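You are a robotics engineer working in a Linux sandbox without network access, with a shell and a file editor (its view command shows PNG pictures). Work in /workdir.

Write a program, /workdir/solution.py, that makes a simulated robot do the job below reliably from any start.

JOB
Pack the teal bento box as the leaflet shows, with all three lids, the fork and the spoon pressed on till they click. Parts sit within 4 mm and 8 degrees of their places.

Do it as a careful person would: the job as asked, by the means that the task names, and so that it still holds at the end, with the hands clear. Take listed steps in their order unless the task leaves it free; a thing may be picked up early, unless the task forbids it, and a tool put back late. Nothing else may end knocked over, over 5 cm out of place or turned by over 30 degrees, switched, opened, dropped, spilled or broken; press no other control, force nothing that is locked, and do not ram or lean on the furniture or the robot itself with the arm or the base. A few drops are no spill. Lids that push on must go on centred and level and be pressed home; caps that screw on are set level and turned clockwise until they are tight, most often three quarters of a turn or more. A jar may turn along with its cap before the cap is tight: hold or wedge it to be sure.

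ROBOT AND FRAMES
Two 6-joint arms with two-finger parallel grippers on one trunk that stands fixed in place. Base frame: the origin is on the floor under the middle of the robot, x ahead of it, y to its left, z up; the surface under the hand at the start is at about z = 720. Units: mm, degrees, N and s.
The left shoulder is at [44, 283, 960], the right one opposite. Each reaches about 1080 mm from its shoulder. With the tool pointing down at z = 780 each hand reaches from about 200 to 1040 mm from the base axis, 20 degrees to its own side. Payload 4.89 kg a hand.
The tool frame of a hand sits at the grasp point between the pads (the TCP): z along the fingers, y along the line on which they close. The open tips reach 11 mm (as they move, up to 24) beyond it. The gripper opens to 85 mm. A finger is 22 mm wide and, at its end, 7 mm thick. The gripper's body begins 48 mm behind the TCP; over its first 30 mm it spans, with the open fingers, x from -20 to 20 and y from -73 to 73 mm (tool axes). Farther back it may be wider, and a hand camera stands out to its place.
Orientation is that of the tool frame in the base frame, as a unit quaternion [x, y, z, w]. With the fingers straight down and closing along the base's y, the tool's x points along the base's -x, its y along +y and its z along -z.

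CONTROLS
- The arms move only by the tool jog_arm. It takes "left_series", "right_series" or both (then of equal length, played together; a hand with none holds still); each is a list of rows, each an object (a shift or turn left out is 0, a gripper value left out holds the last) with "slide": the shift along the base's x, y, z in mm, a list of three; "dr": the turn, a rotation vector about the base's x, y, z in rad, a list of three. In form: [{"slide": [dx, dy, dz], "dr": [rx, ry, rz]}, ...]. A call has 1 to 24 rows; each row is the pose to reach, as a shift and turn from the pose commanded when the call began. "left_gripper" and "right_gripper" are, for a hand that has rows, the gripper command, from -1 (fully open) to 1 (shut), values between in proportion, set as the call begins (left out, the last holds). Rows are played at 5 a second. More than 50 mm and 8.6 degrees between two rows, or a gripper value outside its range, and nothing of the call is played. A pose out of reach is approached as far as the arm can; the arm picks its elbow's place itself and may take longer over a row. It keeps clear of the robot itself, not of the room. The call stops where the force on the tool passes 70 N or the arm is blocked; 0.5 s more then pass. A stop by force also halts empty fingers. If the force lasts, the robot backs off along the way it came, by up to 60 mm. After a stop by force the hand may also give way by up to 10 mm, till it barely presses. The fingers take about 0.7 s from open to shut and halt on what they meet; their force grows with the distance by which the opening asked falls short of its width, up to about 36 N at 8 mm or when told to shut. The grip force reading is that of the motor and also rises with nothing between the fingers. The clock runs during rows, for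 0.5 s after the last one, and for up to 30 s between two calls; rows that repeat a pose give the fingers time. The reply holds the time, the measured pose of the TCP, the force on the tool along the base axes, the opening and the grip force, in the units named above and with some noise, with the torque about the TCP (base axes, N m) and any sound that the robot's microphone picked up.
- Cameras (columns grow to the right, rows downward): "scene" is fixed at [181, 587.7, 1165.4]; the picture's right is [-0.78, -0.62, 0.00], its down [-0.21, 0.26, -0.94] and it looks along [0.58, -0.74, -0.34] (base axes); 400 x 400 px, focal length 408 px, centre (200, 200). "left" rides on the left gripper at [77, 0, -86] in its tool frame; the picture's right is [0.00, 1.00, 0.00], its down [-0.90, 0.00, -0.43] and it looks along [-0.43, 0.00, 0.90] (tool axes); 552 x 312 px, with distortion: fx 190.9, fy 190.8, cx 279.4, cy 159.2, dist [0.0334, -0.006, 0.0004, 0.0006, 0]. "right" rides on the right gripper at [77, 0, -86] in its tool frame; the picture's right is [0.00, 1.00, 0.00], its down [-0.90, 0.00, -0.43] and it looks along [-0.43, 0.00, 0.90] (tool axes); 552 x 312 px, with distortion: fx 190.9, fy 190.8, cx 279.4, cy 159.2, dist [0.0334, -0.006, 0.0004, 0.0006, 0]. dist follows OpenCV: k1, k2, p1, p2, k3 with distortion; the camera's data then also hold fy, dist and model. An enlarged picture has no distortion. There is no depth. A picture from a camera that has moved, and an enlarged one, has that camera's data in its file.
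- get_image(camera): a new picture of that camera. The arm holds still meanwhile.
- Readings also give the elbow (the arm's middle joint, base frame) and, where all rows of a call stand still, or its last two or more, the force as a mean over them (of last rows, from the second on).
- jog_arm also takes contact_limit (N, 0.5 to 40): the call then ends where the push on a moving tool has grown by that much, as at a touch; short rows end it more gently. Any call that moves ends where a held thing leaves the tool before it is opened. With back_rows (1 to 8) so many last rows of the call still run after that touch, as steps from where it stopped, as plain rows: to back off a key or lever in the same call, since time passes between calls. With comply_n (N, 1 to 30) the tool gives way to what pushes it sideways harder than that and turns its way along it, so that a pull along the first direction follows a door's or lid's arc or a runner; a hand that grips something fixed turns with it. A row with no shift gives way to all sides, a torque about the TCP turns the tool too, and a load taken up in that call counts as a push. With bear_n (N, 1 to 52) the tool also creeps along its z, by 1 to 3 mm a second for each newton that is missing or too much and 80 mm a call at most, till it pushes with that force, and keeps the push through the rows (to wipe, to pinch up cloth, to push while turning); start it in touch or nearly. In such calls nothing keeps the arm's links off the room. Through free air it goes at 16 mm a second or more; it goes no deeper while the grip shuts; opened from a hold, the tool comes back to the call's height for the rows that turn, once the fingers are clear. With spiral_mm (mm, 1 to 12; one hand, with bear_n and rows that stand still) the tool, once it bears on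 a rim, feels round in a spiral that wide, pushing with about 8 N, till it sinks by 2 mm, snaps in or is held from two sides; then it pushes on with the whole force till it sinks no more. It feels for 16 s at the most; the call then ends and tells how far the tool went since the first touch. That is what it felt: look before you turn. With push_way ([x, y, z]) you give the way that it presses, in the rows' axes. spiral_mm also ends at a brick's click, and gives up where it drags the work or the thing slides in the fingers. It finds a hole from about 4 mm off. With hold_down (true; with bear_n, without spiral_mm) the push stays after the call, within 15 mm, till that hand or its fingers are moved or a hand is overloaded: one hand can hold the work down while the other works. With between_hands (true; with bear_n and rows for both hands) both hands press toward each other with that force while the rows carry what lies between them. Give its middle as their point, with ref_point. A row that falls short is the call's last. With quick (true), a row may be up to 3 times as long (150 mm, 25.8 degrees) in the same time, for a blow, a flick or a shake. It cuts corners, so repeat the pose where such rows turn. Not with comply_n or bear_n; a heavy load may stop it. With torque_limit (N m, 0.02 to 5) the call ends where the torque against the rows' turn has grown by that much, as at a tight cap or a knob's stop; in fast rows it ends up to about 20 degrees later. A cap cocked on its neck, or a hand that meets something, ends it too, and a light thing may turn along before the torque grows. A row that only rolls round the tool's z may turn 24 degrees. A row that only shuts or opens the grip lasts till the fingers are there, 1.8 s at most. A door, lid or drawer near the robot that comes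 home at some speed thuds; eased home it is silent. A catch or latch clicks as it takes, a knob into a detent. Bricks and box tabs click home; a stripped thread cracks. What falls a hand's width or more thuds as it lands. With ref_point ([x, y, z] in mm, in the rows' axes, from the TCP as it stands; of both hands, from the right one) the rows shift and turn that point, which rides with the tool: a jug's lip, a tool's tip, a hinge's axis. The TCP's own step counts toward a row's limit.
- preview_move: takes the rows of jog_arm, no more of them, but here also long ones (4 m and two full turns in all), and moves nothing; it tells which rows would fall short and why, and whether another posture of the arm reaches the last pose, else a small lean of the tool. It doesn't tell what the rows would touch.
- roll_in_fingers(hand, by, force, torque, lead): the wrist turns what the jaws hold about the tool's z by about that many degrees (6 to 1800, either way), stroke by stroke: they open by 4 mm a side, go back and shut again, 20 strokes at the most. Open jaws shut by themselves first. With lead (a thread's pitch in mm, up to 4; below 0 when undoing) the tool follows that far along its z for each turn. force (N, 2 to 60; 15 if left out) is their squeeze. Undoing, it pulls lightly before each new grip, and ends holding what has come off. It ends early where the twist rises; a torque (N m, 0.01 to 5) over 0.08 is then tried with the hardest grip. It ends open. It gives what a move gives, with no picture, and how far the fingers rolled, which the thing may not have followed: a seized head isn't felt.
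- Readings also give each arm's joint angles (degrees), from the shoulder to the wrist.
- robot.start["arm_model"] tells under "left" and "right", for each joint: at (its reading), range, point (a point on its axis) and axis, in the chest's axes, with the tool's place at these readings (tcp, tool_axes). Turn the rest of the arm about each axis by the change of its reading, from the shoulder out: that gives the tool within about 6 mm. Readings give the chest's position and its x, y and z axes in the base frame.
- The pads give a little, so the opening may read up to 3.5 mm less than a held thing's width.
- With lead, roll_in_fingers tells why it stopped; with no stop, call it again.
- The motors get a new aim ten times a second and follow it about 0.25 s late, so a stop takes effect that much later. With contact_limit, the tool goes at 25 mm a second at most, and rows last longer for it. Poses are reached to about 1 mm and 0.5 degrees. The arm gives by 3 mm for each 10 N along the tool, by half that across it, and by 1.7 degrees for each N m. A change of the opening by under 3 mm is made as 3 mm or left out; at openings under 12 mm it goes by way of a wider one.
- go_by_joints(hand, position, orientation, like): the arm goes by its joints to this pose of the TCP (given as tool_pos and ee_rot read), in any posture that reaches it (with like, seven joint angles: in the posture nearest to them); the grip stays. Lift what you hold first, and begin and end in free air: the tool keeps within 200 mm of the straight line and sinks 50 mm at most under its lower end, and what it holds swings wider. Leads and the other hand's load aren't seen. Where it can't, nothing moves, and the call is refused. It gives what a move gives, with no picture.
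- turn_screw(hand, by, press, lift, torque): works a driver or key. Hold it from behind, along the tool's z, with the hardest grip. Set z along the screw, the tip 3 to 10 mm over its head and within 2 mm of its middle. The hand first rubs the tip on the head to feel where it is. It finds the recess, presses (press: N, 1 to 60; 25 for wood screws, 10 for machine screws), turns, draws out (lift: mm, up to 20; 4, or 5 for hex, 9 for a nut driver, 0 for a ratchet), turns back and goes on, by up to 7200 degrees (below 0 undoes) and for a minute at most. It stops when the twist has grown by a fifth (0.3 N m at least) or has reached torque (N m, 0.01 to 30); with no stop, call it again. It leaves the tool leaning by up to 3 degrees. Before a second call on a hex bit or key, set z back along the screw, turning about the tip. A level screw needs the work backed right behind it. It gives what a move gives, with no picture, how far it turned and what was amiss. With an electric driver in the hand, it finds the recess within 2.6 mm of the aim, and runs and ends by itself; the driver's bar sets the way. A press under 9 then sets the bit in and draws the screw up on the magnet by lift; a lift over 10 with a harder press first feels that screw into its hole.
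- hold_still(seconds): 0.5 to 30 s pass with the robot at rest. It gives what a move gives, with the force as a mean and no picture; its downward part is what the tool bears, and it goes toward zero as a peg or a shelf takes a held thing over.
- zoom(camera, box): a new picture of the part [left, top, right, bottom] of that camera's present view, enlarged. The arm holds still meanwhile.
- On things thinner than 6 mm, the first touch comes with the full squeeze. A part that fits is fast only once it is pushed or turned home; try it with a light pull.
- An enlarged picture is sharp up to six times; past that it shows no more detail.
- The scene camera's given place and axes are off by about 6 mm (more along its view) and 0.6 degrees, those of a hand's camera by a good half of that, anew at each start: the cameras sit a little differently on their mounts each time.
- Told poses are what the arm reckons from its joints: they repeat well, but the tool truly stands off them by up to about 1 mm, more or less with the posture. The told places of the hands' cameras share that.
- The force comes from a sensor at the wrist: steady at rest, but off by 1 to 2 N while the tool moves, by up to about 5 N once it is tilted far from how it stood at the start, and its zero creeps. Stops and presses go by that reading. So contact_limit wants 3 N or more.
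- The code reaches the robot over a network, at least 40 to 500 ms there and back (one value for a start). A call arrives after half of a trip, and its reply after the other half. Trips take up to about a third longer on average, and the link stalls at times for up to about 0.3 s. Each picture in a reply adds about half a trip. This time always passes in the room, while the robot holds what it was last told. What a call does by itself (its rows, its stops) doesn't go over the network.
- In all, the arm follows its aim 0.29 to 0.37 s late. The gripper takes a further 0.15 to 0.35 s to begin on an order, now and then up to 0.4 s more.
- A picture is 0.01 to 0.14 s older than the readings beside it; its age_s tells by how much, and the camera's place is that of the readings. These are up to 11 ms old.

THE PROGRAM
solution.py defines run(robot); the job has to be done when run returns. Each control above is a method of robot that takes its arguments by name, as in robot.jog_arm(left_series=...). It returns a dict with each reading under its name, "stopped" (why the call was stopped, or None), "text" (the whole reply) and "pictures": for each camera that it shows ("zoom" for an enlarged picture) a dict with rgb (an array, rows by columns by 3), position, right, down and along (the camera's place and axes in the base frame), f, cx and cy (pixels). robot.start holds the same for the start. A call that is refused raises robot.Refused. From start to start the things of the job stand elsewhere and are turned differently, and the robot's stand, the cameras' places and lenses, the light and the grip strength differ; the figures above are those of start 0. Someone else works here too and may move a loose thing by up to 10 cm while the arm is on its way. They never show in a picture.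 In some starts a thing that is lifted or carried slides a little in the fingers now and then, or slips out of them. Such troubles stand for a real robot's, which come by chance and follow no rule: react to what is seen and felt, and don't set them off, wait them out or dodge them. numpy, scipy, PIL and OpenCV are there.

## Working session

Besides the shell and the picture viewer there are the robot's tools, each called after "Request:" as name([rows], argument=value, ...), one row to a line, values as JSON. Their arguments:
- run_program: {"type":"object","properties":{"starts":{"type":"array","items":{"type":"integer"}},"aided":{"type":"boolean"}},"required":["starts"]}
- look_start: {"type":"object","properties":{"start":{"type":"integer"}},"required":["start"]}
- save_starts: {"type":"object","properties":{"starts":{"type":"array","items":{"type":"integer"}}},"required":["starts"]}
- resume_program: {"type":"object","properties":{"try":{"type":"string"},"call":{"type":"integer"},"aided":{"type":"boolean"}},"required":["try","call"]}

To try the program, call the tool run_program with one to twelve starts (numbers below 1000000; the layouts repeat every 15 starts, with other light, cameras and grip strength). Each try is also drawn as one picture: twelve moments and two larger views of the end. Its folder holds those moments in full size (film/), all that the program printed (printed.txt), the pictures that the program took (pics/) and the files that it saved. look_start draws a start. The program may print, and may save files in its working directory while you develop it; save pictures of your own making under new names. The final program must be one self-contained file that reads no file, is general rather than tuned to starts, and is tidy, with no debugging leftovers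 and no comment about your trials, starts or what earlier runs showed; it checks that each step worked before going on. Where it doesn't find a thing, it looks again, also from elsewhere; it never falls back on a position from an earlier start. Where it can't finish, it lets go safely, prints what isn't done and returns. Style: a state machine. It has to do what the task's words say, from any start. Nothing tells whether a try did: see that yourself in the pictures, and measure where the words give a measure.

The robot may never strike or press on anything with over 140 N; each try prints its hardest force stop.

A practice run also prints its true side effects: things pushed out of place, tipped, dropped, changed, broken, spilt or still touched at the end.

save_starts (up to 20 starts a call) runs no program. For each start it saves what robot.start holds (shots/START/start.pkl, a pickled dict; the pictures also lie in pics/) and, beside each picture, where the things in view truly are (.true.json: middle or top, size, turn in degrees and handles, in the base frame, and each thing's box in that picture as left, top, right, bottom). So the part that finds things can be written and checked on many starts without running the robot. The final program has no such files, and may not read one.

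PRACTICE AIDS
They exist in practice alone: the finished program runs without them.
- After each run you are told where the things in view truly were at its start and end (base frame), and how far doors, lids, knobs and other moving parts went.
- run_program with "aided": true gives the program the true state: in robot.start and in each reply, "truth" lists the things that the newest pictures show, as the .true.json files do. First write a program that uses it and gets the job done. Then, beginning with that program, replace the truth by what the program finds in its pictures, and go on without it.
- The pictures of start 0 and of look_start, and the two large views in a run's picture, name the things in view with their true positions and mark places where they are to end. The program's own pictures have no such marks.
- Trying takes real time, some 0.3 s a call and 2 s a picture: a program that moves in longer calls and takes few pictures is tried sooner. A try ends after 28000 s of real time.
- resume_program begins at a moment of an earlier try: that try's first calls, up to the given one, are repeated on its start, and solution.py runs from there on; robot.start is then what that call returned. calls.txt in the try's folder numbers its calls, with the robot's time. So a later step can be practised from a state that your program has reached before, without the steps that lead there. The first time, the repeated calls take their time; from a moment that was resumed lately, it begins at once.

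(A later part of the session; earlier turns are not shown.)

```bash
cd /workdir; ls; wc -l solution.py src/*
```

```text
dev
pics
runs
shots
solution.py
src
start0
  2485 solution.py
   134 src/a_head.py
   108 src/b_robot.py
   237 src/c_vision.py
   218 src/d_parts.py
   384 src/e_plan.py
   206 src/f_hand.py
   378 src/g_find.py
   683 src/h_task.py
  4833 total
```

Request:
run_program(starts=[202,207,209,210,212,217,218,219,220,221,222,223], aided=true)

```text
start 202: the program ran to its end; ended at 1181 s after 492 calls; force stops 0; side effects: none; picture: runs/028_start202/film.png
truly, at the start (base frame, mm): green box divider middle [917.0, 265.0, 747.0], turned -90.0 degrees; green box divider middle [917.0, 230.0, 747.0], turned -90.0 degrees; tofu spread pot middle [1007.0, 170.0, 743.0], turned 73.0 degrees; pepper spread pot middle [977.0, 65.0, 743.0], turned -90.0 degrees; green broccoli cup middle [877.0, 168.0, 747.0], turned 50.0 degrees; yellow carrot cup middle [899.0, 31.0, 747.0], turned -143.0 degrees; pinwheel wrap middle [746.0, 223.0, 742.0], turned -94.0 degrees; red food pick middle [698.0, 55.0, 735.0], turned 62.0 degrees; pinwheel wrap middle [786.0, 41.0, 742.0], turned -46.0 degrees; red food pick middle [692.0, -20.0, 735.0], turned -103.0 degrees; blue ice pack middle [740.0, -266.0, 738.0], turned -111.0 degrees; purple pot lid middle [782.0, 142.0, 734.0], turned -65.0 degrees; purple pot lid middle [681.0, -81.0, 731.0], turned 1.0 degrees; green bento lid middle [929.0, -410.0, 746.0], turned -90.0 degrees; orange lunch fork middle [797.0, -406.0, 741.0], turned -90.0 degrees; pink lunch spoon middle [737.0, -406.0, 741.0], turned -90.0 degrees
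truly, at the end (base frame, mm): green box divider middle [897.0, -167.0, 751.0], turned -90.0 degrees; green box divider middle [896.0, -92.0, 751.0], turned -90.0 degrees; tofu spread pot middle [844.0, -142.0, 751.0], turned -39.0 degrees; pepper spread pot middle [935.0, -206.0, 747.0], turned -172.0 degrees; green broccoli cup middle [877.0, 168.0, 747.0], turned 50.0 degrees; yellow carrot cup middle [899.0, 31.0, 747.0], turned -143.0 degrees; pinwheel wrap middle [746.0, 223.0, 742.0], turned -94.0 degrees; red food pick middle [698.0, 55.0, 735.0], turned 62.0 degrees; pinwheel wrap middle [786.0, 41.0, 742.0], turned -46.0 degrees; red food pick middle [692.0, -20.0, 735.0], turned -103.0 degrees; blue ice pack middle [740.0, -266.0, 738.0], turned -111.0 degrees; purple pot lid middle [782.0, 142.0, 734.0], turned -65.0 degrees; purple pot lid middle [680.0, -81.0, 731.0], turned 1.0 degrees; green bento lid middle [929.0, -410.0, 746.0], turned -90.0 degrees; orange lunch fork middle [797.0, -406.0, 741.0], turned -90.0 degrees; pink lunch spoon middle [737.0, -406.0, 741.0], turned -90.0 degrees
Trouble: injected: the held thing left the tool
Trouble: the fingers did not get hold of the divider
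Trouble: injected: the held thing left the tool
Not done: tofu pot, pepper pot's lid, tofu pot's lid, carrot cup, broccoli cup, back wrap, front wrap, back wrap's pick, front wrap's pick, big lid, ice pack, fork, spoon

start 207: the program ran to its end; ended at 2438 s after 1011 calls; force stops 0; side effects: none; picture: runs/028_start207/film.png
truly, at the start (base frame, mm): green box divider middle [817.0, 365.0, 747.0], turned -90.0 degrees; green box divider middle [817.0, 330.0, 747.0], turned -90.0 degrees; tofu spread pot middle [910.0, 241.0, 743.0], turned 163.0 degrees; pepper spread pot middle [877.0, 165.0, 743.0], turned -90.0 degrees; green broccoli cup middle [837.0, 266.0, 747.0], turned -8.0 degrees; yellow carrot cup middle [728.0, 152.0, 747.0], turned -179.0 degrees; pinwheel wrap middle [708.0, 274.0, 742.0], turned 127.0 degrees; red food pick middle [782.0, 190.0, 735.0], turned 89.0 degrees; pinwheel wrap middle [598.0, 24.0, 742.0], turned 26.0 degrees; red food pick middle [696.0, -130.0, 735.0], turned -179.0 degrees; blue ice pack middle [605.0, -126.0, 738.0], turned 82.0 degrees; purple pot lid middle [666.0, 371.0, 734.0], turned 32.0 degrees; purple pot lid middle [590.0, 135.0, 734.0], turned 24.0 degrees; green bento lid middle [829.0, -310.0, 746.0], turned -90.0 degrees; orange lunch fork middle [697.0, -306.0, 741.0], turned -90.0 degrees; pink lunch spoon middle [637.0, -306.0, 741.0], turned -90.0 degrees
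truly, at the end (base frame, mm): green box divider middle [800.0, 4.0, 751.0], turned -91.0 degrees; green box divider middle [798.0, -69.0, 751.0], turned 89.0 degrees; tofu spread pot middle [761.0, -107.0, 747.0], turned -96.0 degrees; pepper spread pot middle [835.0, -108.0, 747.0], turned -130.0 degrees; green broccoli cup middle [761.0, -31.0, 751.0], turned -58.0 degrees; yellow carrot cup middle [836.0, -34.0, 751.0], turned -170.0 degrees; pinwheel wrap middle [763.0, 44.0, 746.0], turned 84.0 degrees; red food pick middle [837.0, 42.0, 755.0], turned -77.0 degrees; pinwheel wrap middle [837.0, 42.0, 746.0], turned -5.0 degrees; red food pick middle [763.0, 44.0, 755.0], turned 75.0 degrees; blue ice pack middle [846.0, -33.0, 791.0], turned 89.0 degrees; purple pot lid middle [761.0, -107.0, 760.0], turned 70.0 degrees; purple pot lid middle [835.0, -108.0, 760.0], turned 153.0 degrees; green bento lid middle [798.0, -32.0, 789.0], turned -91.0 degrees; orange lunch fork middle [766.0, -33.0, 791.0], turned -91.0 degrees; pink lunch spoon middle [734.0, -32.0, 791.0], turned -91.0 degrees
Trouble: injected: the held thing left the tool
Trouble: injected: the held thing left the tool
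Trouble: the fingers did not get hold of the pick
Trouble: injected: the held thing left the tool
Trouble: injected: the held thing left the tool
Trouble: injected: the held thing left the tool
Trouble: injected: the held thing left the tool
Trouble: the hand fell short of its goal
Trouble: the hand fell short of its goal
Trouble: the hand fell short of its goal
Trouble: the hand fell short of its goal
Trouble: the hand fell short of its goal
Trouble: the hand fell short of its goal
Trouble: the hand fell short of its goal
Trouble: the hand fell short of its goal
Trouble: the hand fell short of its goal
Trouble: the hand fell short of its goal
Trouble: stopped in row 7 (left hand): the held thing left the tool; the commanded pose is now the measured one
The box is packed.

start 209: the program ran to its end; ended at 904 s after 426 calls; force stops 0; side effects: none; picture: runs/028_start209/film.png
truly, at the start (base frame, mm): green box divider middle [817.0, 415.0, 747.0], turned -90.0 degrees; green box divider middle [817.0, 380.0, 747.0], turned -90.0 degrees; tofu spread pot middle [939.0, 293.0, 739.0], turned -23.0 degrees; pepper spread pot middle [877.0, 215.0, 743.0], turned -90.0 degrees; green broccoli cup middle [797.0, 310.0, 747.0], turned -90.0 degrees; yellow carrot cup middle [797.0, 215.0, 747.0], turned -90.0 degrees; pinwheel wrap middle [717.0, 310.0, 742.0], turned -90.0 degrees; pinwheel wrap middle [704.0, 224.0, 742.0], turned -30.0 degrees; red food pick middle [565.0, 86.0, 726.0], turned -169.0 degrees; blue ice pack middle [604.0, -73.0, 738.0], turned -44.0 degrees; purple pot lid middle [650.0, 343.0, 734.0], turned -103.0 degrees; purple pot lid middle [615.0, 207.0, 734.0], turned 37.0 degrees; green bento lid middle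 [829.0, -260.0, 746.0], turned -90.0 degrees; orange lunch fork middle [697.0, -256.0, 741.0], turned -90.0 degrees; pink lunch spoon middle [637.0, -256.0, 741.0], turned -90.0 degrees; red pusher middle [692.0, 590.0, 763.0], turned -90.0 degrees
truly, at the end (base frame, mm): green box divider middle [817.0, 415.0, 747.0], turned -90.0 degrees; green box divider middle [796.0, 5.0, 730.0], turned -127.0 degrees; tofu spread pot middle [939.0, 293.0, 739.0], turned -23.0 degrees; pepper spread pot middle [877.0, 215.0, 743.0], turned -90.0 degrees; green broccoli cup middle [797.0, 310.0, 747.0], turned -90.0 degrees; yellow carrot cup middle [797.0, 215.0, 747.0], turned -90.0 degrees; pinwheel wrap middle [717.0, 310.0, 742.0], turned -90.0 degrees; red food pick middle [907.0, 40.0, 735.0], turned 165.0 degrees; pinwheel wrap middle [704.0, 224.0, 742.0], turned -30.0 degrees; red food pick middle [565.0, 86.0, 726.0], turned -169.0 degrees; blue ice pack middle [604.0, -73.0, 738.0], turned -44.0 degrees; purple pot lid middle [650.0, 343.0, 734.0], turned -103.0 degrees; purple pot lid middle [615.0, 207.0, 734.0], turned 37.0 degrees; green bento lid middle [829.0, -260.0, 746.0], turned -90.0 degrees; orange lunch fork middle [697.0, -256.0, 741.0], turned -90.0 degrees; pink lunch spoon middle [637.0, -256.0, 741.0], turned -90.0 degrees
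Trouble: injected: the held thing left the tool
Trouble: the fingers did not get hold of the divider
Not done: right divider, left divider, pepper pot, tofu pot, pepper pot's lid, tofu pot's lid, carrot cup, broccoli cup, back wrap, front wrap, back wrap's pick, front wrap's pick, big lid, ice pack, fork, spoon

start 210: the program ran to its end; ended at 1579 s after 658 calls; force stops 0; side effects: none; picture: runs/028_start210/film.png
truly, at the start (base frame, mm): green box divider middle [817.0, 215.0, 747.0], turned -90.0 degrees; green box divider middle [817.0, 180.0, 747.0], turned -90.0 degrees; tofu spread pot middle [937.0, 151.0, 739.0], turned 167.0 degrees; pepper spread pot middle [895.0, 61.0, 743.0], turned -179.0 degrees; green broccoli cup middle [699.0, 211.0, 747.0], turned -168.0 degrees; yellow carrot cup middle [817.0, -12.0, 747.0], turned -21.0 degrees; pinwheel wrap middle [652.0, 137.0, 742.0], turned 86.0 degrees; red food pick middle [606.0, -187.0, 735.0], turned 97.0 degrees; pinwheel wrap middle [631.0, 55.0, 742.0], turned 63.0 degrees; red food pick middle [699.0, 17.0, 735.0], turned 34.0 degrees; blue ice pack middle [664.0, -265.0, 738.0], turned -104.0 degrees; purple pot lid middle [795.0, 101.0, 734.0], turned -39.0 degrees; purple pot lid middle [622.0, -41.0, 734.0], turned -10.0 degrees; green bento lid middle [825.0, -448.0, 746.0], turned 83.0 degrees; orange lunch fork middle [697.0, -456.0, 741.0], turned -90.0 degrees; pink lunch spoon middle [637.0, -456.0, 741.0], turned -90.0 degrees
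truly, at the end (base frame, mm): green box divider middle [798.0, -143.0, 751.0], turned -90.0 degrees; green box divider middle [799.0, -217.0, 751.0], turned -90.0 degrees; tofu spread pot middle [762.0, -255.0, 747.0], turned 153.0 degrees; pepper spread pot middle [836.0, -254.0, 747.0], turned 105.0 degrees; green broccoli cup middle [760.0, -180.0, 751.0], turned -137.0 degrees; yellow carrot cup middle [834.0, -180.0, 751.0], turned -10.0 degrees; pinwheel wrap middle [761.0, -104.0, 746.0], turned 46.0 degrees; red food pick middle [761.0, -104.0, 755.0], turned 77.0 degrees; pinwheel wrap middle [834.0, -104.0, 746.0], turned 65.0 degrees; red food pick middle [833.0, -105.0, 755.0], turned 74.0 degrees; blue ice pack middle [846.0, -179.0, 791.0], turned -90.0 degrees; purple pot lid middle [836.0, -254.0, 760.0], turned -12.0 degrees; purple pot lid middle [762.0, -255.0, 760.0], turned -116.0 degrees; green bento lid middle [798.0, -180.0, 789.0], turned -90.0 degrees; orange lunch fork middle [766.0, -181.0, 791.0], turned -90.0 degrees; pink lunch spoon middle [734.0, -181.0, 791.0], turned -90.0 degrees
Trouble: injected: the held thing left the tool
Trouble: injected: the held thing left the tool
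Trouble: the wrap is no longer in the hand
Trouble: injected: the held thing left the tool
Trouble: injected: the held thing left the tool
Trouble: injected: the held thing left the tool
The box is packed.

start 212: the program ran to its end; ended at 1384 s after 701 calls; force stops 0; side effects: none; picture: runs/028_start212/film.png
truly, at the start (base frame, mm): green box divider middle [817.0, 365.0, 747.0], turned -90.0 degrees; green box divider middle [817.0, 330.0, 747.0], turned -90.0 degrees; tofu spread pot middle [714.0, 245.0, 743.0], turned -101.0 degrees; pepper spread pot middle [909.0, 161.0, 743.0], turned -14.0 degrees; green broccoli cup middle [835.0, 238.0, 747.0], turned -147.0 degrees; yellow carrot cup middle [797.0, 165.0, 747.0], turned -90.0 degrees; pinwheel wrap middle [611.0, 295.0, 742.0], turned -12.0 degrees; red food pick middle [706.0, 318.0, 735.0], turned 95.0 degrees; pinwheel wrap middle [706.0, 128.0, 742.0], turned -155.0 degrees; red food pick middle [778.0, -164.0, 735.0], turned 107.0 degrees; blue ice pack middle [607.0, -122.0, 738.0], turned 71.0 degrees; purple pot lid middle [914.0, 252.0, 734.0], turned 177.0 degrees; purple pot lid middle [609.0, 108.0, 734.0], turned 92.0 degrees; green bento lid middle [848.0, -373.0, 746.0], turned 95.0 degrees; orange lunch fork middle [697.0, -306.0, 741.0], turned -90.0 degrees; pink lunch spoon middle [637.0, -306.0, 741.0], turned -90.0 degrees
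truly, at the end (base frame, mm): green box divider middle [798.0, 7.0, 751.0], turned -90.0 degrees; green box divider middle [798.0, -68.0, 751.0], turned -90.0 degrees; tofu spread pot middle [761.0, -105.0, 747.0], turned -135.0 degrees; pepper spread pot middle [835.0, -106.0, 747.0], turned -78.0 degrees; green broccoli cup middle [760.0, -30.0, 751.0], turned -93.0 degrees; yellow carrot cup middle [835.0, -31.0, 751.0], turned -112.0 degrees; pinwheel wrap middle [835.0, 44.0, 746.0], turned -65.0 degrees; red food pick middle [835.0, 44.0, 755.0], turned 74.0 degrees; pinwheel wrap middle [760.0, 44.0, 746.0], turned -111.0 degrees; blue ice pack middle [846.0, -31.0, 791.0], turned 90.0 degrees; purple pot lid middle [761.0, -105.0, 760.0], turned 178.0 degrees; purple pot lid middle [835.0, -106.0, 760.0], turned 149.0 degrees; green bento lid middle [797.0, -31.0, 789.0], turned -90.0 degrees; orange lunch fork middle [765.0, -32.0, 791.0], turned -89.0 degrees; pink lunch spoon middle [733.0, -33.0, 791.0], turned -90.0 degrees; black sign middle [618.0, -615.0, 762.0], turned -90.0 degrees
Trouble: injected: the held thing left the tool
Trouble: injected: the held thing left the tool
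Trouble: injected: the held thing left the tool
Trouble: injected: the held thing left the tool
Trouble: injected: the held thing left the tool
Trouble: injected: the held thing left the tool
The box is packed.

start 217: the program ran to its end; ended at 846 s after 392 calls; force stops 0; side effects: none; picture: runs/028_start217/film.png
truly, at the start (base frame, mm): green box divider middle [917.0, 265.0, 747.0], turned -90.0 degrees; green box divider middle [917.0, 230.0, 747.0], turned -90.0 degrees; tofu spread pot middle [1007.0, 170.0, 743.0], turned 73.0 degrees; pepper spread pot middle [977.0, 65.0, 743.0], turned -90.0 degrees; green broccoli cup middle [877.0, 168.0, 747.0], turned 50.0 degrees; yellow carrot cup middle [899.0, 31.0, 747.0], turned -143.0 degrees; pinwheel wrap middle [746.0, 223.0, 742.0], turned -94.0 degrees; red food pick middle [698.0, 54.0, 735.0], turned 62.0 degrees; pinwheel wrap middle [786.0, 41.0, 742.0], turned -46.0 degrees; red food pick middle [692.0, -20.0, 735.0], turned -103.0 degrees; blue ice pack middle [740.0, -266.0, 738.0], turned -111.0 degrees; purple pot lid middle [782.0, 142.0, 734.0], turned -65.0 degrees; purple pot lid middle [681.0, -81.0, 731.0], turned 1.0 degrees; green bento lid middle [929.0, -410.0, 746.0], turned -90.0 degrees; orange lunch fork middle [797.0, -406.0, 741.0], turned -90.0 degrees; pink lunch spoon middle [737.0, -406.0, 741.0], turned -90.0 degrees
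truly, at the end (base frame, mm): green box divider middle [916.0, 220.0, 739.0], turned -90.0 degrees; green box divider middle [897.0, -167.0, 751.0], turned -90.0 degrees; tofu spread pot middle [874.0, 123.0, 743.0], turned 86.0 degrees; pepper spread pot middle [977.0, 65.0, 743.0], turned -90.0 degrees; green broccoli cup middle [801.0, 207.0, 747.0], turned 84.0 degrees; yellow carrot cup middle [899.0, 31.0, 747.0], turned -143.0 degrees; pinwheel wrap middle [746.0, 223.0, 742.0], turned -94.0 degrees; red food pick middle [698.0, 54.0, 735.0], turned 62.0 degrees; pinwheel wrap middle [786.0, 41.0, 742.0], turned -46.0 degrees; red food pick middle [692.0, -20.0, 735.0], turned -103.0 degrees; blue ice pack middle [740.0, -266.0, 738.0], turned -111.0 degrees; purple pot lid middle [782.0, 142.0, 734.0], turned -65.0 degrees; purple pot lid middle [680.0, -81.0, 731.0], turned 1.0 degrees; green bento lid middle [929.0, -410.0, 746.0], turned -90.0 degrees; orange lunch fork middle [797.0, -406.0, 741.0], turned -90.0 degrees; pink lunch spoon middle [737.0, -406.0, 741.0], turned -90.0 degrees
Trouble: injected: the held thing left the tool
Trouble: injected: the held thing left the tool
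Trouble: stopped in row 2 (left hand): the held thing left the tool; the commanded pose is now the measured one
Not done: left divider, pepper pot, tofu pot, pepper pot's lid, tofu pot's lid, carrot cup, broccoli cup, back wrap, front wrap, back wrap's pick, front wrap's pick, big lid, ice pack, fork, spoon

start 218: the program ran to its end; ended at 2286 s after 1076 calls; force stops 0; side effects: none; picture: runs/028_start218/film.png
truly, at the start (base frame, mm): green box divider middle [817.0, 365.0, 747.0], turned -90.0 degrees; green box divider middle [817.0, 330.0, 747.0], turned -90.0 degrees; tofu spread pot middle [934.0, 250.0, 740.0], turned -5.0 degrees; pepper spread pot middle [580.0, 12.0, 740.0], turned 115.0 degrees; green broccoli cup middle [799.0, 276.0, 747.0], turned 139.0 degrees; yellow carrot cup middle [797.0, 165.0, 747.0], turned -90.0 degrees; pinwheel wrap middle [704.0, 202.0, 742.0], turned 93.0 degrees; red food pick middle [621.0, 67.0, 735.0], turned -115.0 degrees; pinwheel wrap middle [621.0, 311.0, 742.0], turned -60.0 degrees; red food pick middle [632.0, -54.0, 735.0], turned -86.0 degrees; blue ice pack middle [634.0, -115.0, 738.0], turned 169.0 degrees; purple pot lid middle [714.0, 272.0, 734.0], turned 167.0 degrees; purple pot lid middle [637.0, 125.0, 734.0], turned 90.0 degrees; green bento lid middle [829.0, -310.0, 746.0], turned -90.0 degrees; orange lunch fork middle [697.0, -306.0, 741.0], turned -90.0 degrees; pink lunch spoon middle [637.0, -306.0, 741.0], turned -90.0 degrees
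truly, at the end (base frame, mm): green box divider middle [799.0, -66.0, 751.0], turned -90.0 degrees; green box divider middle [798.0, 8.0, 751.0], turned -89.0 degrees; tofu spread pot middle [762.0, -105.0, 747.0], turned -145.0 degrees; pepper spread pot middle [837.0, -104.0, 747.0], turned 13.0 degrees; green broccoli cup middle [761.0, -29.0, 751.0], turned -174.0 degrees; yellow carrot cup middle [836.0, -29.0, 751.0], turned -145.0 degrees; pinwheel wrap middle [760.0, 45.0, 746.0], turned 105.0 degrees; red food pick middle [834.0, 47.0, 755.0], turned 171.0 degrees; pinwheel wrap middle [834.0, 46.0, 746.0], turned -99.0 degrees; red food pick middle [760.0, 45.0, 755.0], turned -44.0 degrees; blue ice pack middle [847.0, -29.0, 791.0], turned -89.0 degrees; purple pot lid middle [762.0, -105.0, 760.0], turned -179.0 degrees; purple pot lid middle [837.0, -104.0, 760.0], turned 105.0 degrees; green bento lid middle [798.0, -29.0, 789.0], turned -89.0 degrees; orange lunch fork middle [766.0, -31.0, 791.0], turned -89.0 degrees; pink lunch spoon middle [734.0, -31.0, 791.0], turned -89.0 degrees
Trouble: injected: the held thing left the tool
Trouble: injected: the held thing left the tool
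Trouble: injected: the held thing left the tool
Trouble: injected: the held thing left the tool
Trouble: stopped in row 9 (left hand): the held thing left the tool; the commanded pose is now the measured one
Trouble: injected: the held thing left the tool
Trouble: injected: the held thing left the tool
Trouble: injected: the held thing left the tool
Trouble: injected: the held thing left the tool
Trouble: injected: the held thing left the tool
Trouble: stopped in row 22 (right hand): the held thing left the tool; the commanded pose is now the measured one
Trouble: stopped in row 4 (right hand): the held thing left the tool; the commanded pose is now the measured one
The box is packed.

start 219: the program ran to its end; ended at 2122 s after 976 calls; force stops 0; side effects: none; picture: runs/028_start219/film.png
truly, at the start (base frame, mm): green box divider middle [917.0, 365.0, 747.0], turned -90.0 degrees; green box divider middle [917.0, 330.0, 747.0], turned -90.0 degrees; tofu spread pot middle [1015.0, 264.0, 743.0], turned -62.0 degrees; pepper spread pot middle [1001.0, 178.0, 743.0], turned 75.0 degrees; green broccoli cup middle [897.0, 260.0, 747.0], turned -90.0 degrees; yellow carrot cup middle [908.0, 144.0, 747.0], turned -161.0 degrees; pinwheel wrap middle [817.0, 260.0, 742.0], turned -90.0 degrees; red food pick middle [692.0, 144.0, 735.0], turned 82.0 degrees; pinwheel wrap middle [825.0, 148.0, 742.0], turned -137.0 degrees; red food pick middle [693.0, 97.0, 735.0], turned 102.0 degrees; blue ice pack middle [696.0, -21.0, 738.0], turned -98.0 degrees; purple pot lid middle [743.0, 269.0, 734.0], turned -104.0 degrees; purple pot lid middle [800.0, 397.0, 732.0], turned 94.0 degrees; green bento lid middle [970.0, -387.0, 746.0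], turned -34.0 degrees; orange lunch fork middle [797.0, -306.0, 741.0], turned -90.0 degrees; pink lunch spoon middle [737.0, -306.0, 741.0], turned -90.0 degrees
truly, at the end (base frame, mm): green box divider middle [898.0, -66.0, 751.0], turned -90.0 degrees; green box divider middle [897.0, 8.0, 751.0], turned -90.0 degrees; tofu spread pot middle [862.0, -104.0, 747.0], turned -11.0 degrees; pepper spread pot middle [936.0, -104.0, 747.0], turned 19.0 degrees; green broccoli cup middle [860.0, -29.0, 751.0], turned -137.0 degrees; pinwheel wrap middle [860.0, 46.0, 746.0], turned -62.0 degrees; red food pick middle [859.0, 46.0, 755.0], turned -154.0 degrees; pinwheel wrap middle [934.0, 47.0, 746.0], turned -155.0 degrees; red food pick middle [934.0, 47.0, 755.0], turned 108.0 degrees; blue ice pack middle [946.0, -29.0, 791.0], turned -89.0 degrees; purple pot lid middle [936.0, -104.0, 760.0], turned 164.0 degrees; purple pot lid middle [862.0, -104.0, 760.0], turned -77.0 degrees; green bento lid middle [898.0, -30.0, 789.0], turned -90.0 degrees; orange lunch fork middle [867.0, -31.0, 791.0], turned -89.0 degrees; pink lunch spoon middle [835.0, -31.0, 791.0], turned -89.0 degrees; black sign middle [718.0, -615.0, 762.0], turned -90.0 degrees
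Trouble: injected: the held thing left the tool
Trouble: injected: the held thing left the tool
Trouble: injected: the held thing left the tool
Trouble: injected: the held thing left the tool
Trouble: injected: the held thing left the tool
Trouble: injected: the held thing left the tool
Trouble: injected: the held thing left the tool
Trouble: injected: the held thing left the tool
Trouble: the big lid did not enter its seat
Trouble: the big lid did not enter its seat
Trouble: the big lid did not enter its seat
The box is packed.

start 220: the program ran to its end; ended at 1805 s after 888 calls; force stops 0; side effects: none; picture: runs/028_start220/film.png
truly, at the start (base frame, mm): green box divider middle [867.0, 365.0, 747.0], turned -90.0 degrees; green box divider middle [867.0, 330.0, 747.0], turned -90.0 degrees; tofu spread pot middle [969.0, 266.0, 743.0], turned -18.0 degrees; pepper spread pot middle [923.0, 178.0, 743.0], turned 38.0 degrees; green broccoli cup middle [756.0, 205.0, 747.0], turned -81.0 degrees; yellow carrot cup middle [847.0, 210.0, 747.0], turned 176.0 degrees; pinwheel wrap middle [752.0, 354.0, 742.0], turned -110.0 degrees; red food pick middle [655.0, 292.0, 735.0], turned 78.0 degrees; pinwheel wrap middle [631.0, -93.0, 739.0], turned 61.0 degrees; red food pick middle [705.0, -117.0, 735.0], turned -25.0 degrees; blue ice pack middle [834.0, -209.0, 738.0], turned 173.0 degrees; purple pot lid middle [643.0, 45.0, 734.0], turned 20.0 degrees; purple pot lid middle [647.0, 147.0, 734.0], turned 46.0 degrees; green bento lid middle [942.0, -377.0, 745.0], turned -159.0 degrees; orange lunch fork middle [747.0, -306.0, 741.0], turned -90.0 degrees; pink lunch spoon middle [687.0, -306.0, 741.0], turned -90.0 degrees
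truly, at the end (base frame, mm): green box divider middle [849.0, 8.0, 751.0], turned 90.0 degrees; green box divider middle [849.0, -66.0, 751.0], turned -90.0 degrees; tofu spread pot middle [813.0, -104.0, 747.0], turned -33.0 degrees; pepper spread pot middle [887.0, -104.0, 747.0], turned 74.0 degrees; green broccoli cup middle [811.0, -29.0, 751.0], turned -23.0 degrees; yellow carrot cup middle [885.0, -30.0, 751.0], turned 125.0 degrees; pinwheel wrap middle [886.0, 46.0, 746.0], turned -171.0 degrees; red food pick middle [812.0, 45.0, 755.0], turned 164.0 degrees; pinwheel wrap middle [813.0, 46.0, 746.0], turned 43.0 degrees; red food pick middle [886.0, 46.0, 755.0], turned 80.0 degrees; blue ice pack middle [899.0, -29.0, 791.0], turned 90.0 degrees; purple pot lid middle [887.0, -104.0, 760.0], turned -131.0 degrees; purple pot lid middle [813.0, -104.0, 760.0], turned 37.0 degrees; green bento lid middle [849.0, -29.0, 789.0], turned -90.0 degrees; orange lunch fork middle [817.0, -30.0, 791.0], turned -90.0 degrees; pink lunch spoon middle [785.0, -30.0, 791.0], turned -90.0 degrees
Trouble: injected: the held thing left the tool
Trouble: injected: the held thing left the tool
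Trouble: injected: the held thing left the tool
Trouble: injected: the held thing left the tool
Trouble: injected: the held thing left the tool
Trouble: injected: the held thing left the tool
Trouble: injected: the held thing left the tool
Trouble: injected: the held thing left the tool
Trouble: injected: the held thing left the tool
The box is packed.

start 221: the program ran to its end; ended at 2058 s after 871 calls; force stops 0; side effects: none; picture: runs/028_start221/film.png
truly, at the start (base frame, mm): green box divider middle [917.0, 315.0, 747.0], turned -90.0 degrees; green box divider middle [917.0, 280.0, 747.0], turned -90.0 degrees; tofu spread pot middle [1004.0, 158.0, 743.0], turned 121.0 degrees; pepper spread pot middle [886.0, 100.0, 743.0], turned 19.0 degrees; green broccoli cup middle [909.0, 228.0, 747.0], turned 92.0 degrees; yellow carrot cup middle [738.0, 244.0, 747.0], turned -11.0 degrees; pinwheel wrap middle [811.0, 173.0, 742.0], turned 2.0 degrees; red food pick middle [774.0, 302.0, 735.0], turned -114.0 degrees; pinwheel wrap middle [678.0, -38.0, 738.0], turned 98.0 degrees; red food pick middle [836.0, -220.0, 735.0], turned -162.0 degrees; blue ice pack middle [723.0, -140.0, 738.0], turned 17.0 degrees; purple pot lid middle [737.0, 165.0, 734.0], turned 90.0 degrees; purple pot lid middle [747.0, 36.0, 734.0], turned -61.0 degrees; green bento lid middle [929.0, -360.0, 746.0], turned -90.0 degrees; orange lunch fork middle [797.0, -356.0, 741.0], turned -90.0 degrees; pink lunch spoon middle [737.0, -356.0, 741.0], turned -90.0 degrees
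truly, at the end (base frame, mm): green box divider middle [898.0, -116.0, 751.0], turned -90.0 degrees; green box divider middle [898.0, -42.0, 751.0], turned -90.0 degrees; tofu spread pot middle [862.0, -154.0, 747.0], turned 84.0 degrees; pepper spread pot middle [936.0, -154.0, 747.0], turned -44.0 degrees; green broccoli cup middle [860.0, -79.0, 751.0], turned 54.0 degrees; yellow carrot cup middle [935.0, -79.0, 751.0], turned 30.0 degrees; pinwheel wrap middle [861.0, -4.0, 746.0], turned 39.0 degrees; red food pick middle [935.0, -4.0, 755.0], turned 79.0 degrees; pinwheel wrap middle [935.0, -4.0, 746.0], turned 19.0 degrees; blue ice pack middle [948.0, -80.0, 791.0], turned -90.0 degrees; purple pot lid middle [862.0, -154.0, 760.0], turned -131.0 degrees; purple pot lid middle [936.0, -154.0, 760.0], turned 179.0 degrees; green bento lid middle [898.0, -80.0, 789.0], turned -90.0 degrees; orange lunch fork middle [866.0, -81.0, 791.0], turned -90.0 degrees; pink lunch spoon middle [834.0, -81.0, 791.0], turned -90.0 degrees; black sign middle [718.0, -665.0, 762.0], turned -90.0 degrees
Trouble: injected: the held thing left the tool
Trouble: injected: the held thing left the tool
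Trouble: injected: the held thing left the tool
Trouble: injected: the held thing left the tool
Trouble: injected: the held thing left the tool
Trouble: injected: the held thing left the tool
Trouble: injected: the held thing left the tool
Trouble: injected: the held thing left the tool
The box is packed.

start 222: the program ran to its end; ended at 2753 s after 1210 calls; force stops 0; side effects: none; picture: runs/028_start222/film.png
truly, at the start (base frame, mm): green box divider middle [817.0, 365.0, 747.0], turned -90.0 degrees; green box divider middle [817.0, 330.0, 747.0], turned -90.0 degrees; tofu spread pot middle [910.0, 241.0, 743.0], turned 163.0 degrees; pepper spread pot middle [877.0, 165.0, 743.0], turned -90.0 degrees; green broccoli cup middle [837.0, 266.0, 747.0], turned -8.0 degrees; yellow carrot cup middle [728.0, 152.0, 747.0], turned -179.0 degrees; pinwheel wrap middle [708.0, 274.0, 742.0], turned 127.0 degrees; red food pick middle [782.0, 190.0, 735.0], turned 89.0 degrees; pinwheel wrap middle [598.0, 24.0, 742.0], turned 26.0 degrees; red food pick middle [696.0, -130.0, 735.0], turned -179.0 degrees; blue ice pack middle [605.0, -126.0, 738.0], turned 82.0 degrees; purple pot lid middle [666.0, 371.0, 734.0], turned 32.0 degrees; purple pot lid middle [590.0, 135.0, 734.0], turned 24.0 degrees; green bento lid middle [829.0, -310.0, 746.0], turned -90.0 degrees; orange lunch fork middle [697.0, -306.0, 741.0], turned -90.0 degrees; pink lunch spoon middle [637.0, -306.0, 741.0], turned -90.0 degrees
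truly, at the end (base frame, mm): green box divider middle [752.0, -85.0, 751.0], turned -106.0 degrees; green box divider middle [772.0, -14.0, 751.0], turned 74.0 degrees; tofu spread pot middle [706.0, -112.0, 747.0], turned 148.0 degrees; pepper spread pot middle [778.0, -131.0, 747.0], turned -86.0 degrees; green broccoli cup middle [726.0, -39.0, 751.0], turned -66.0 degrees; yellow carrot cup middle [798.0, -59.0, 751.0], turned -170.0 degrees; pinwheel wrap middle [748.0, 33.0, 746.0], turned 159.0 degrees; red food pick middle [748.0, 33.0, 755.0], turned -31.0 degrees; pinwheel wrap middle [817.0, 13.0, 746.0], turned 54.0 degrees; red food pick middle [817.0, 13.0, 755.0], turned 57.0 degrees; blue ice pack middle [809.0, -62.0, 791.0], turned 74.0 degrees; purple pot lid middle [706.0, -112.0, 760.0], turned -47.0 degrees; purple pot lid middle [778.0, -131.0, 760.0], turned -137.0 degrees; green bento lid middle [761.0, -49.0, 789.0], turned -106.0 degrees; orange lunch fork middle [744.0, -56.0, 792.0], turned -110.0 degrees; pink lunch spoon middle [637.0, -306.0, 741.0], turned -90.0 degrees
Trouble: injected: the held thing left the tool
Trouble: the divider did not enter its seat
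Trouble: the divider did not enter its seat
Trouble: the divider did not enter its seat
Trouble: the divider did not enter its seat
Trouble: the divider met something on its way down
Trouble: the divider met something on its way down
Trouble: the divider met something on its way down
Trouble: the divider met something on its way down
Trouble: injected: the held thing left the tool
Trouble: injected: the held thing left the tool
Trouble: injected: the held thing left the tool
Trouble: injected: the held thing left the tool
Trouble: injected: the held thing left the tool
Trouble: injected: the held thing left the tool
Not done: fork, spoon

start 223: the program ran to its end; ended at 1929 s after 908 calls; force stops 0; side effects: none; picture: runs/028_start223/film.png
truly, at the start (base frame, mm): green box divider middle [817.0, 265.0, 747.0], turned -90.0 degrees; green box divider middle [817.0, 230.0, 747.0], turned -90.0 degrees; tofu spread pot middle [931.0, 179.0, 740.0], turned -85.0 degrees; pepper spread pot middle [909.0, 61.0, 743.0], turned -84.0 degrees; green broccoli cup middle [797.0, 160.0, 747.0], turned -90.0 degrees; yellow carrot cup middle [619.0, 29.0, 747.0], turned -144.0 degrees; pinwheel wrap middle [723.0, 190.0, 742.0], turned -79.0 degrees; red food pick middle [821.0, 55.0, 735.0], turned -38.0 degrees; pinwheel wrap middle [703.0, 252.0, 742.0], turned 103.0 degrees; red food pick middle [584.0, 178.0, 726.0], turned -1.0 degrees; blue ice pack middle [636.0, -212.0, 738.0], turned -46.0 degrees; purple pot lid middle [645.0, 175.0, 734.0], turned 107.0 degrees; purple pot lid middle [717.0, 43.0, 734.0], turned 162.0 degrees; green bento lid middle [822.0, -467.0, 746.0], turned 83.0 degrees; orange lunch fork middle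 [697.0, -406.0, 741.0], turned -90.0 degrees; pink lunch spoon middle [637.0, -406.0, 741.0], turned -90.0 degrees
truly, at the end (base frame, mm): green box divider middle [812.0, -168.0, 751.0], turned -90.0 degrees; green box divider middle [812.0, -93.0, 751.0], turned -90.0 degrees; tofu spread pot middle [774.0, -205.0, 747.0], turned -75.0 degrees; pepper spread pot middle [848.0, -207.0, 747.0], turned 46.0 degrees; green broccoli cup middle [769.0, -129.0, 756.0], turned -140.0 degrees; yellow carrot cup middle [849.0, -131.0, 751.0], turned 90.0 degrees; pinwheel wrap middle [723.0, 190.0, 742.0], turned -79.0 degrees; red food pick middle [821.0, 55.0, 735.0], turned -38.0 degrees; pinwheel wrap middle [703.0, 252.0, 742.0], turned 103.0 degrees; red food pick middle [584.0, 178.0, 726.0], turned -1.0 degrees; blue ice pack middle [636.0, -212.0, 738.0], turned -46.0 degrees; purple pot lid middle [774.0, -205.0, 760.0], turned 14.0 degrees; purple pot lid middle [848.0, -207.0, 760.0], turned 179.0 degrees; green bento lid middle [822.0, -467.0, 746.0], turned 83.0 degrees; orange lunch fork middle [697.0, -406.0, 741.0], turned -90.0 degrees; pink lunch spoon middle [637.0, -406.0, 741.0], turned -90.0 degrees
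Trouble: injected: the held thing left the tool
Trouble: injected: the held thing left the tool
Trouble: stopped in row 7 (right hand): the held thing left the tool; the commanded pose is now the measured one
Trouble: injected: the held thing left the tool
Trouble: injected: the held thing left the tool
Trouble: stopped in row 5 (right hand): the held thing left the tool; the commanded pose is now the measured one
Trouble: injected: the held thing left the tool
Not done: broccoli cup, back wrap, front wrap, back wrap's pick, front wrap's pick, big lid, ice pack, fork, spoon
```

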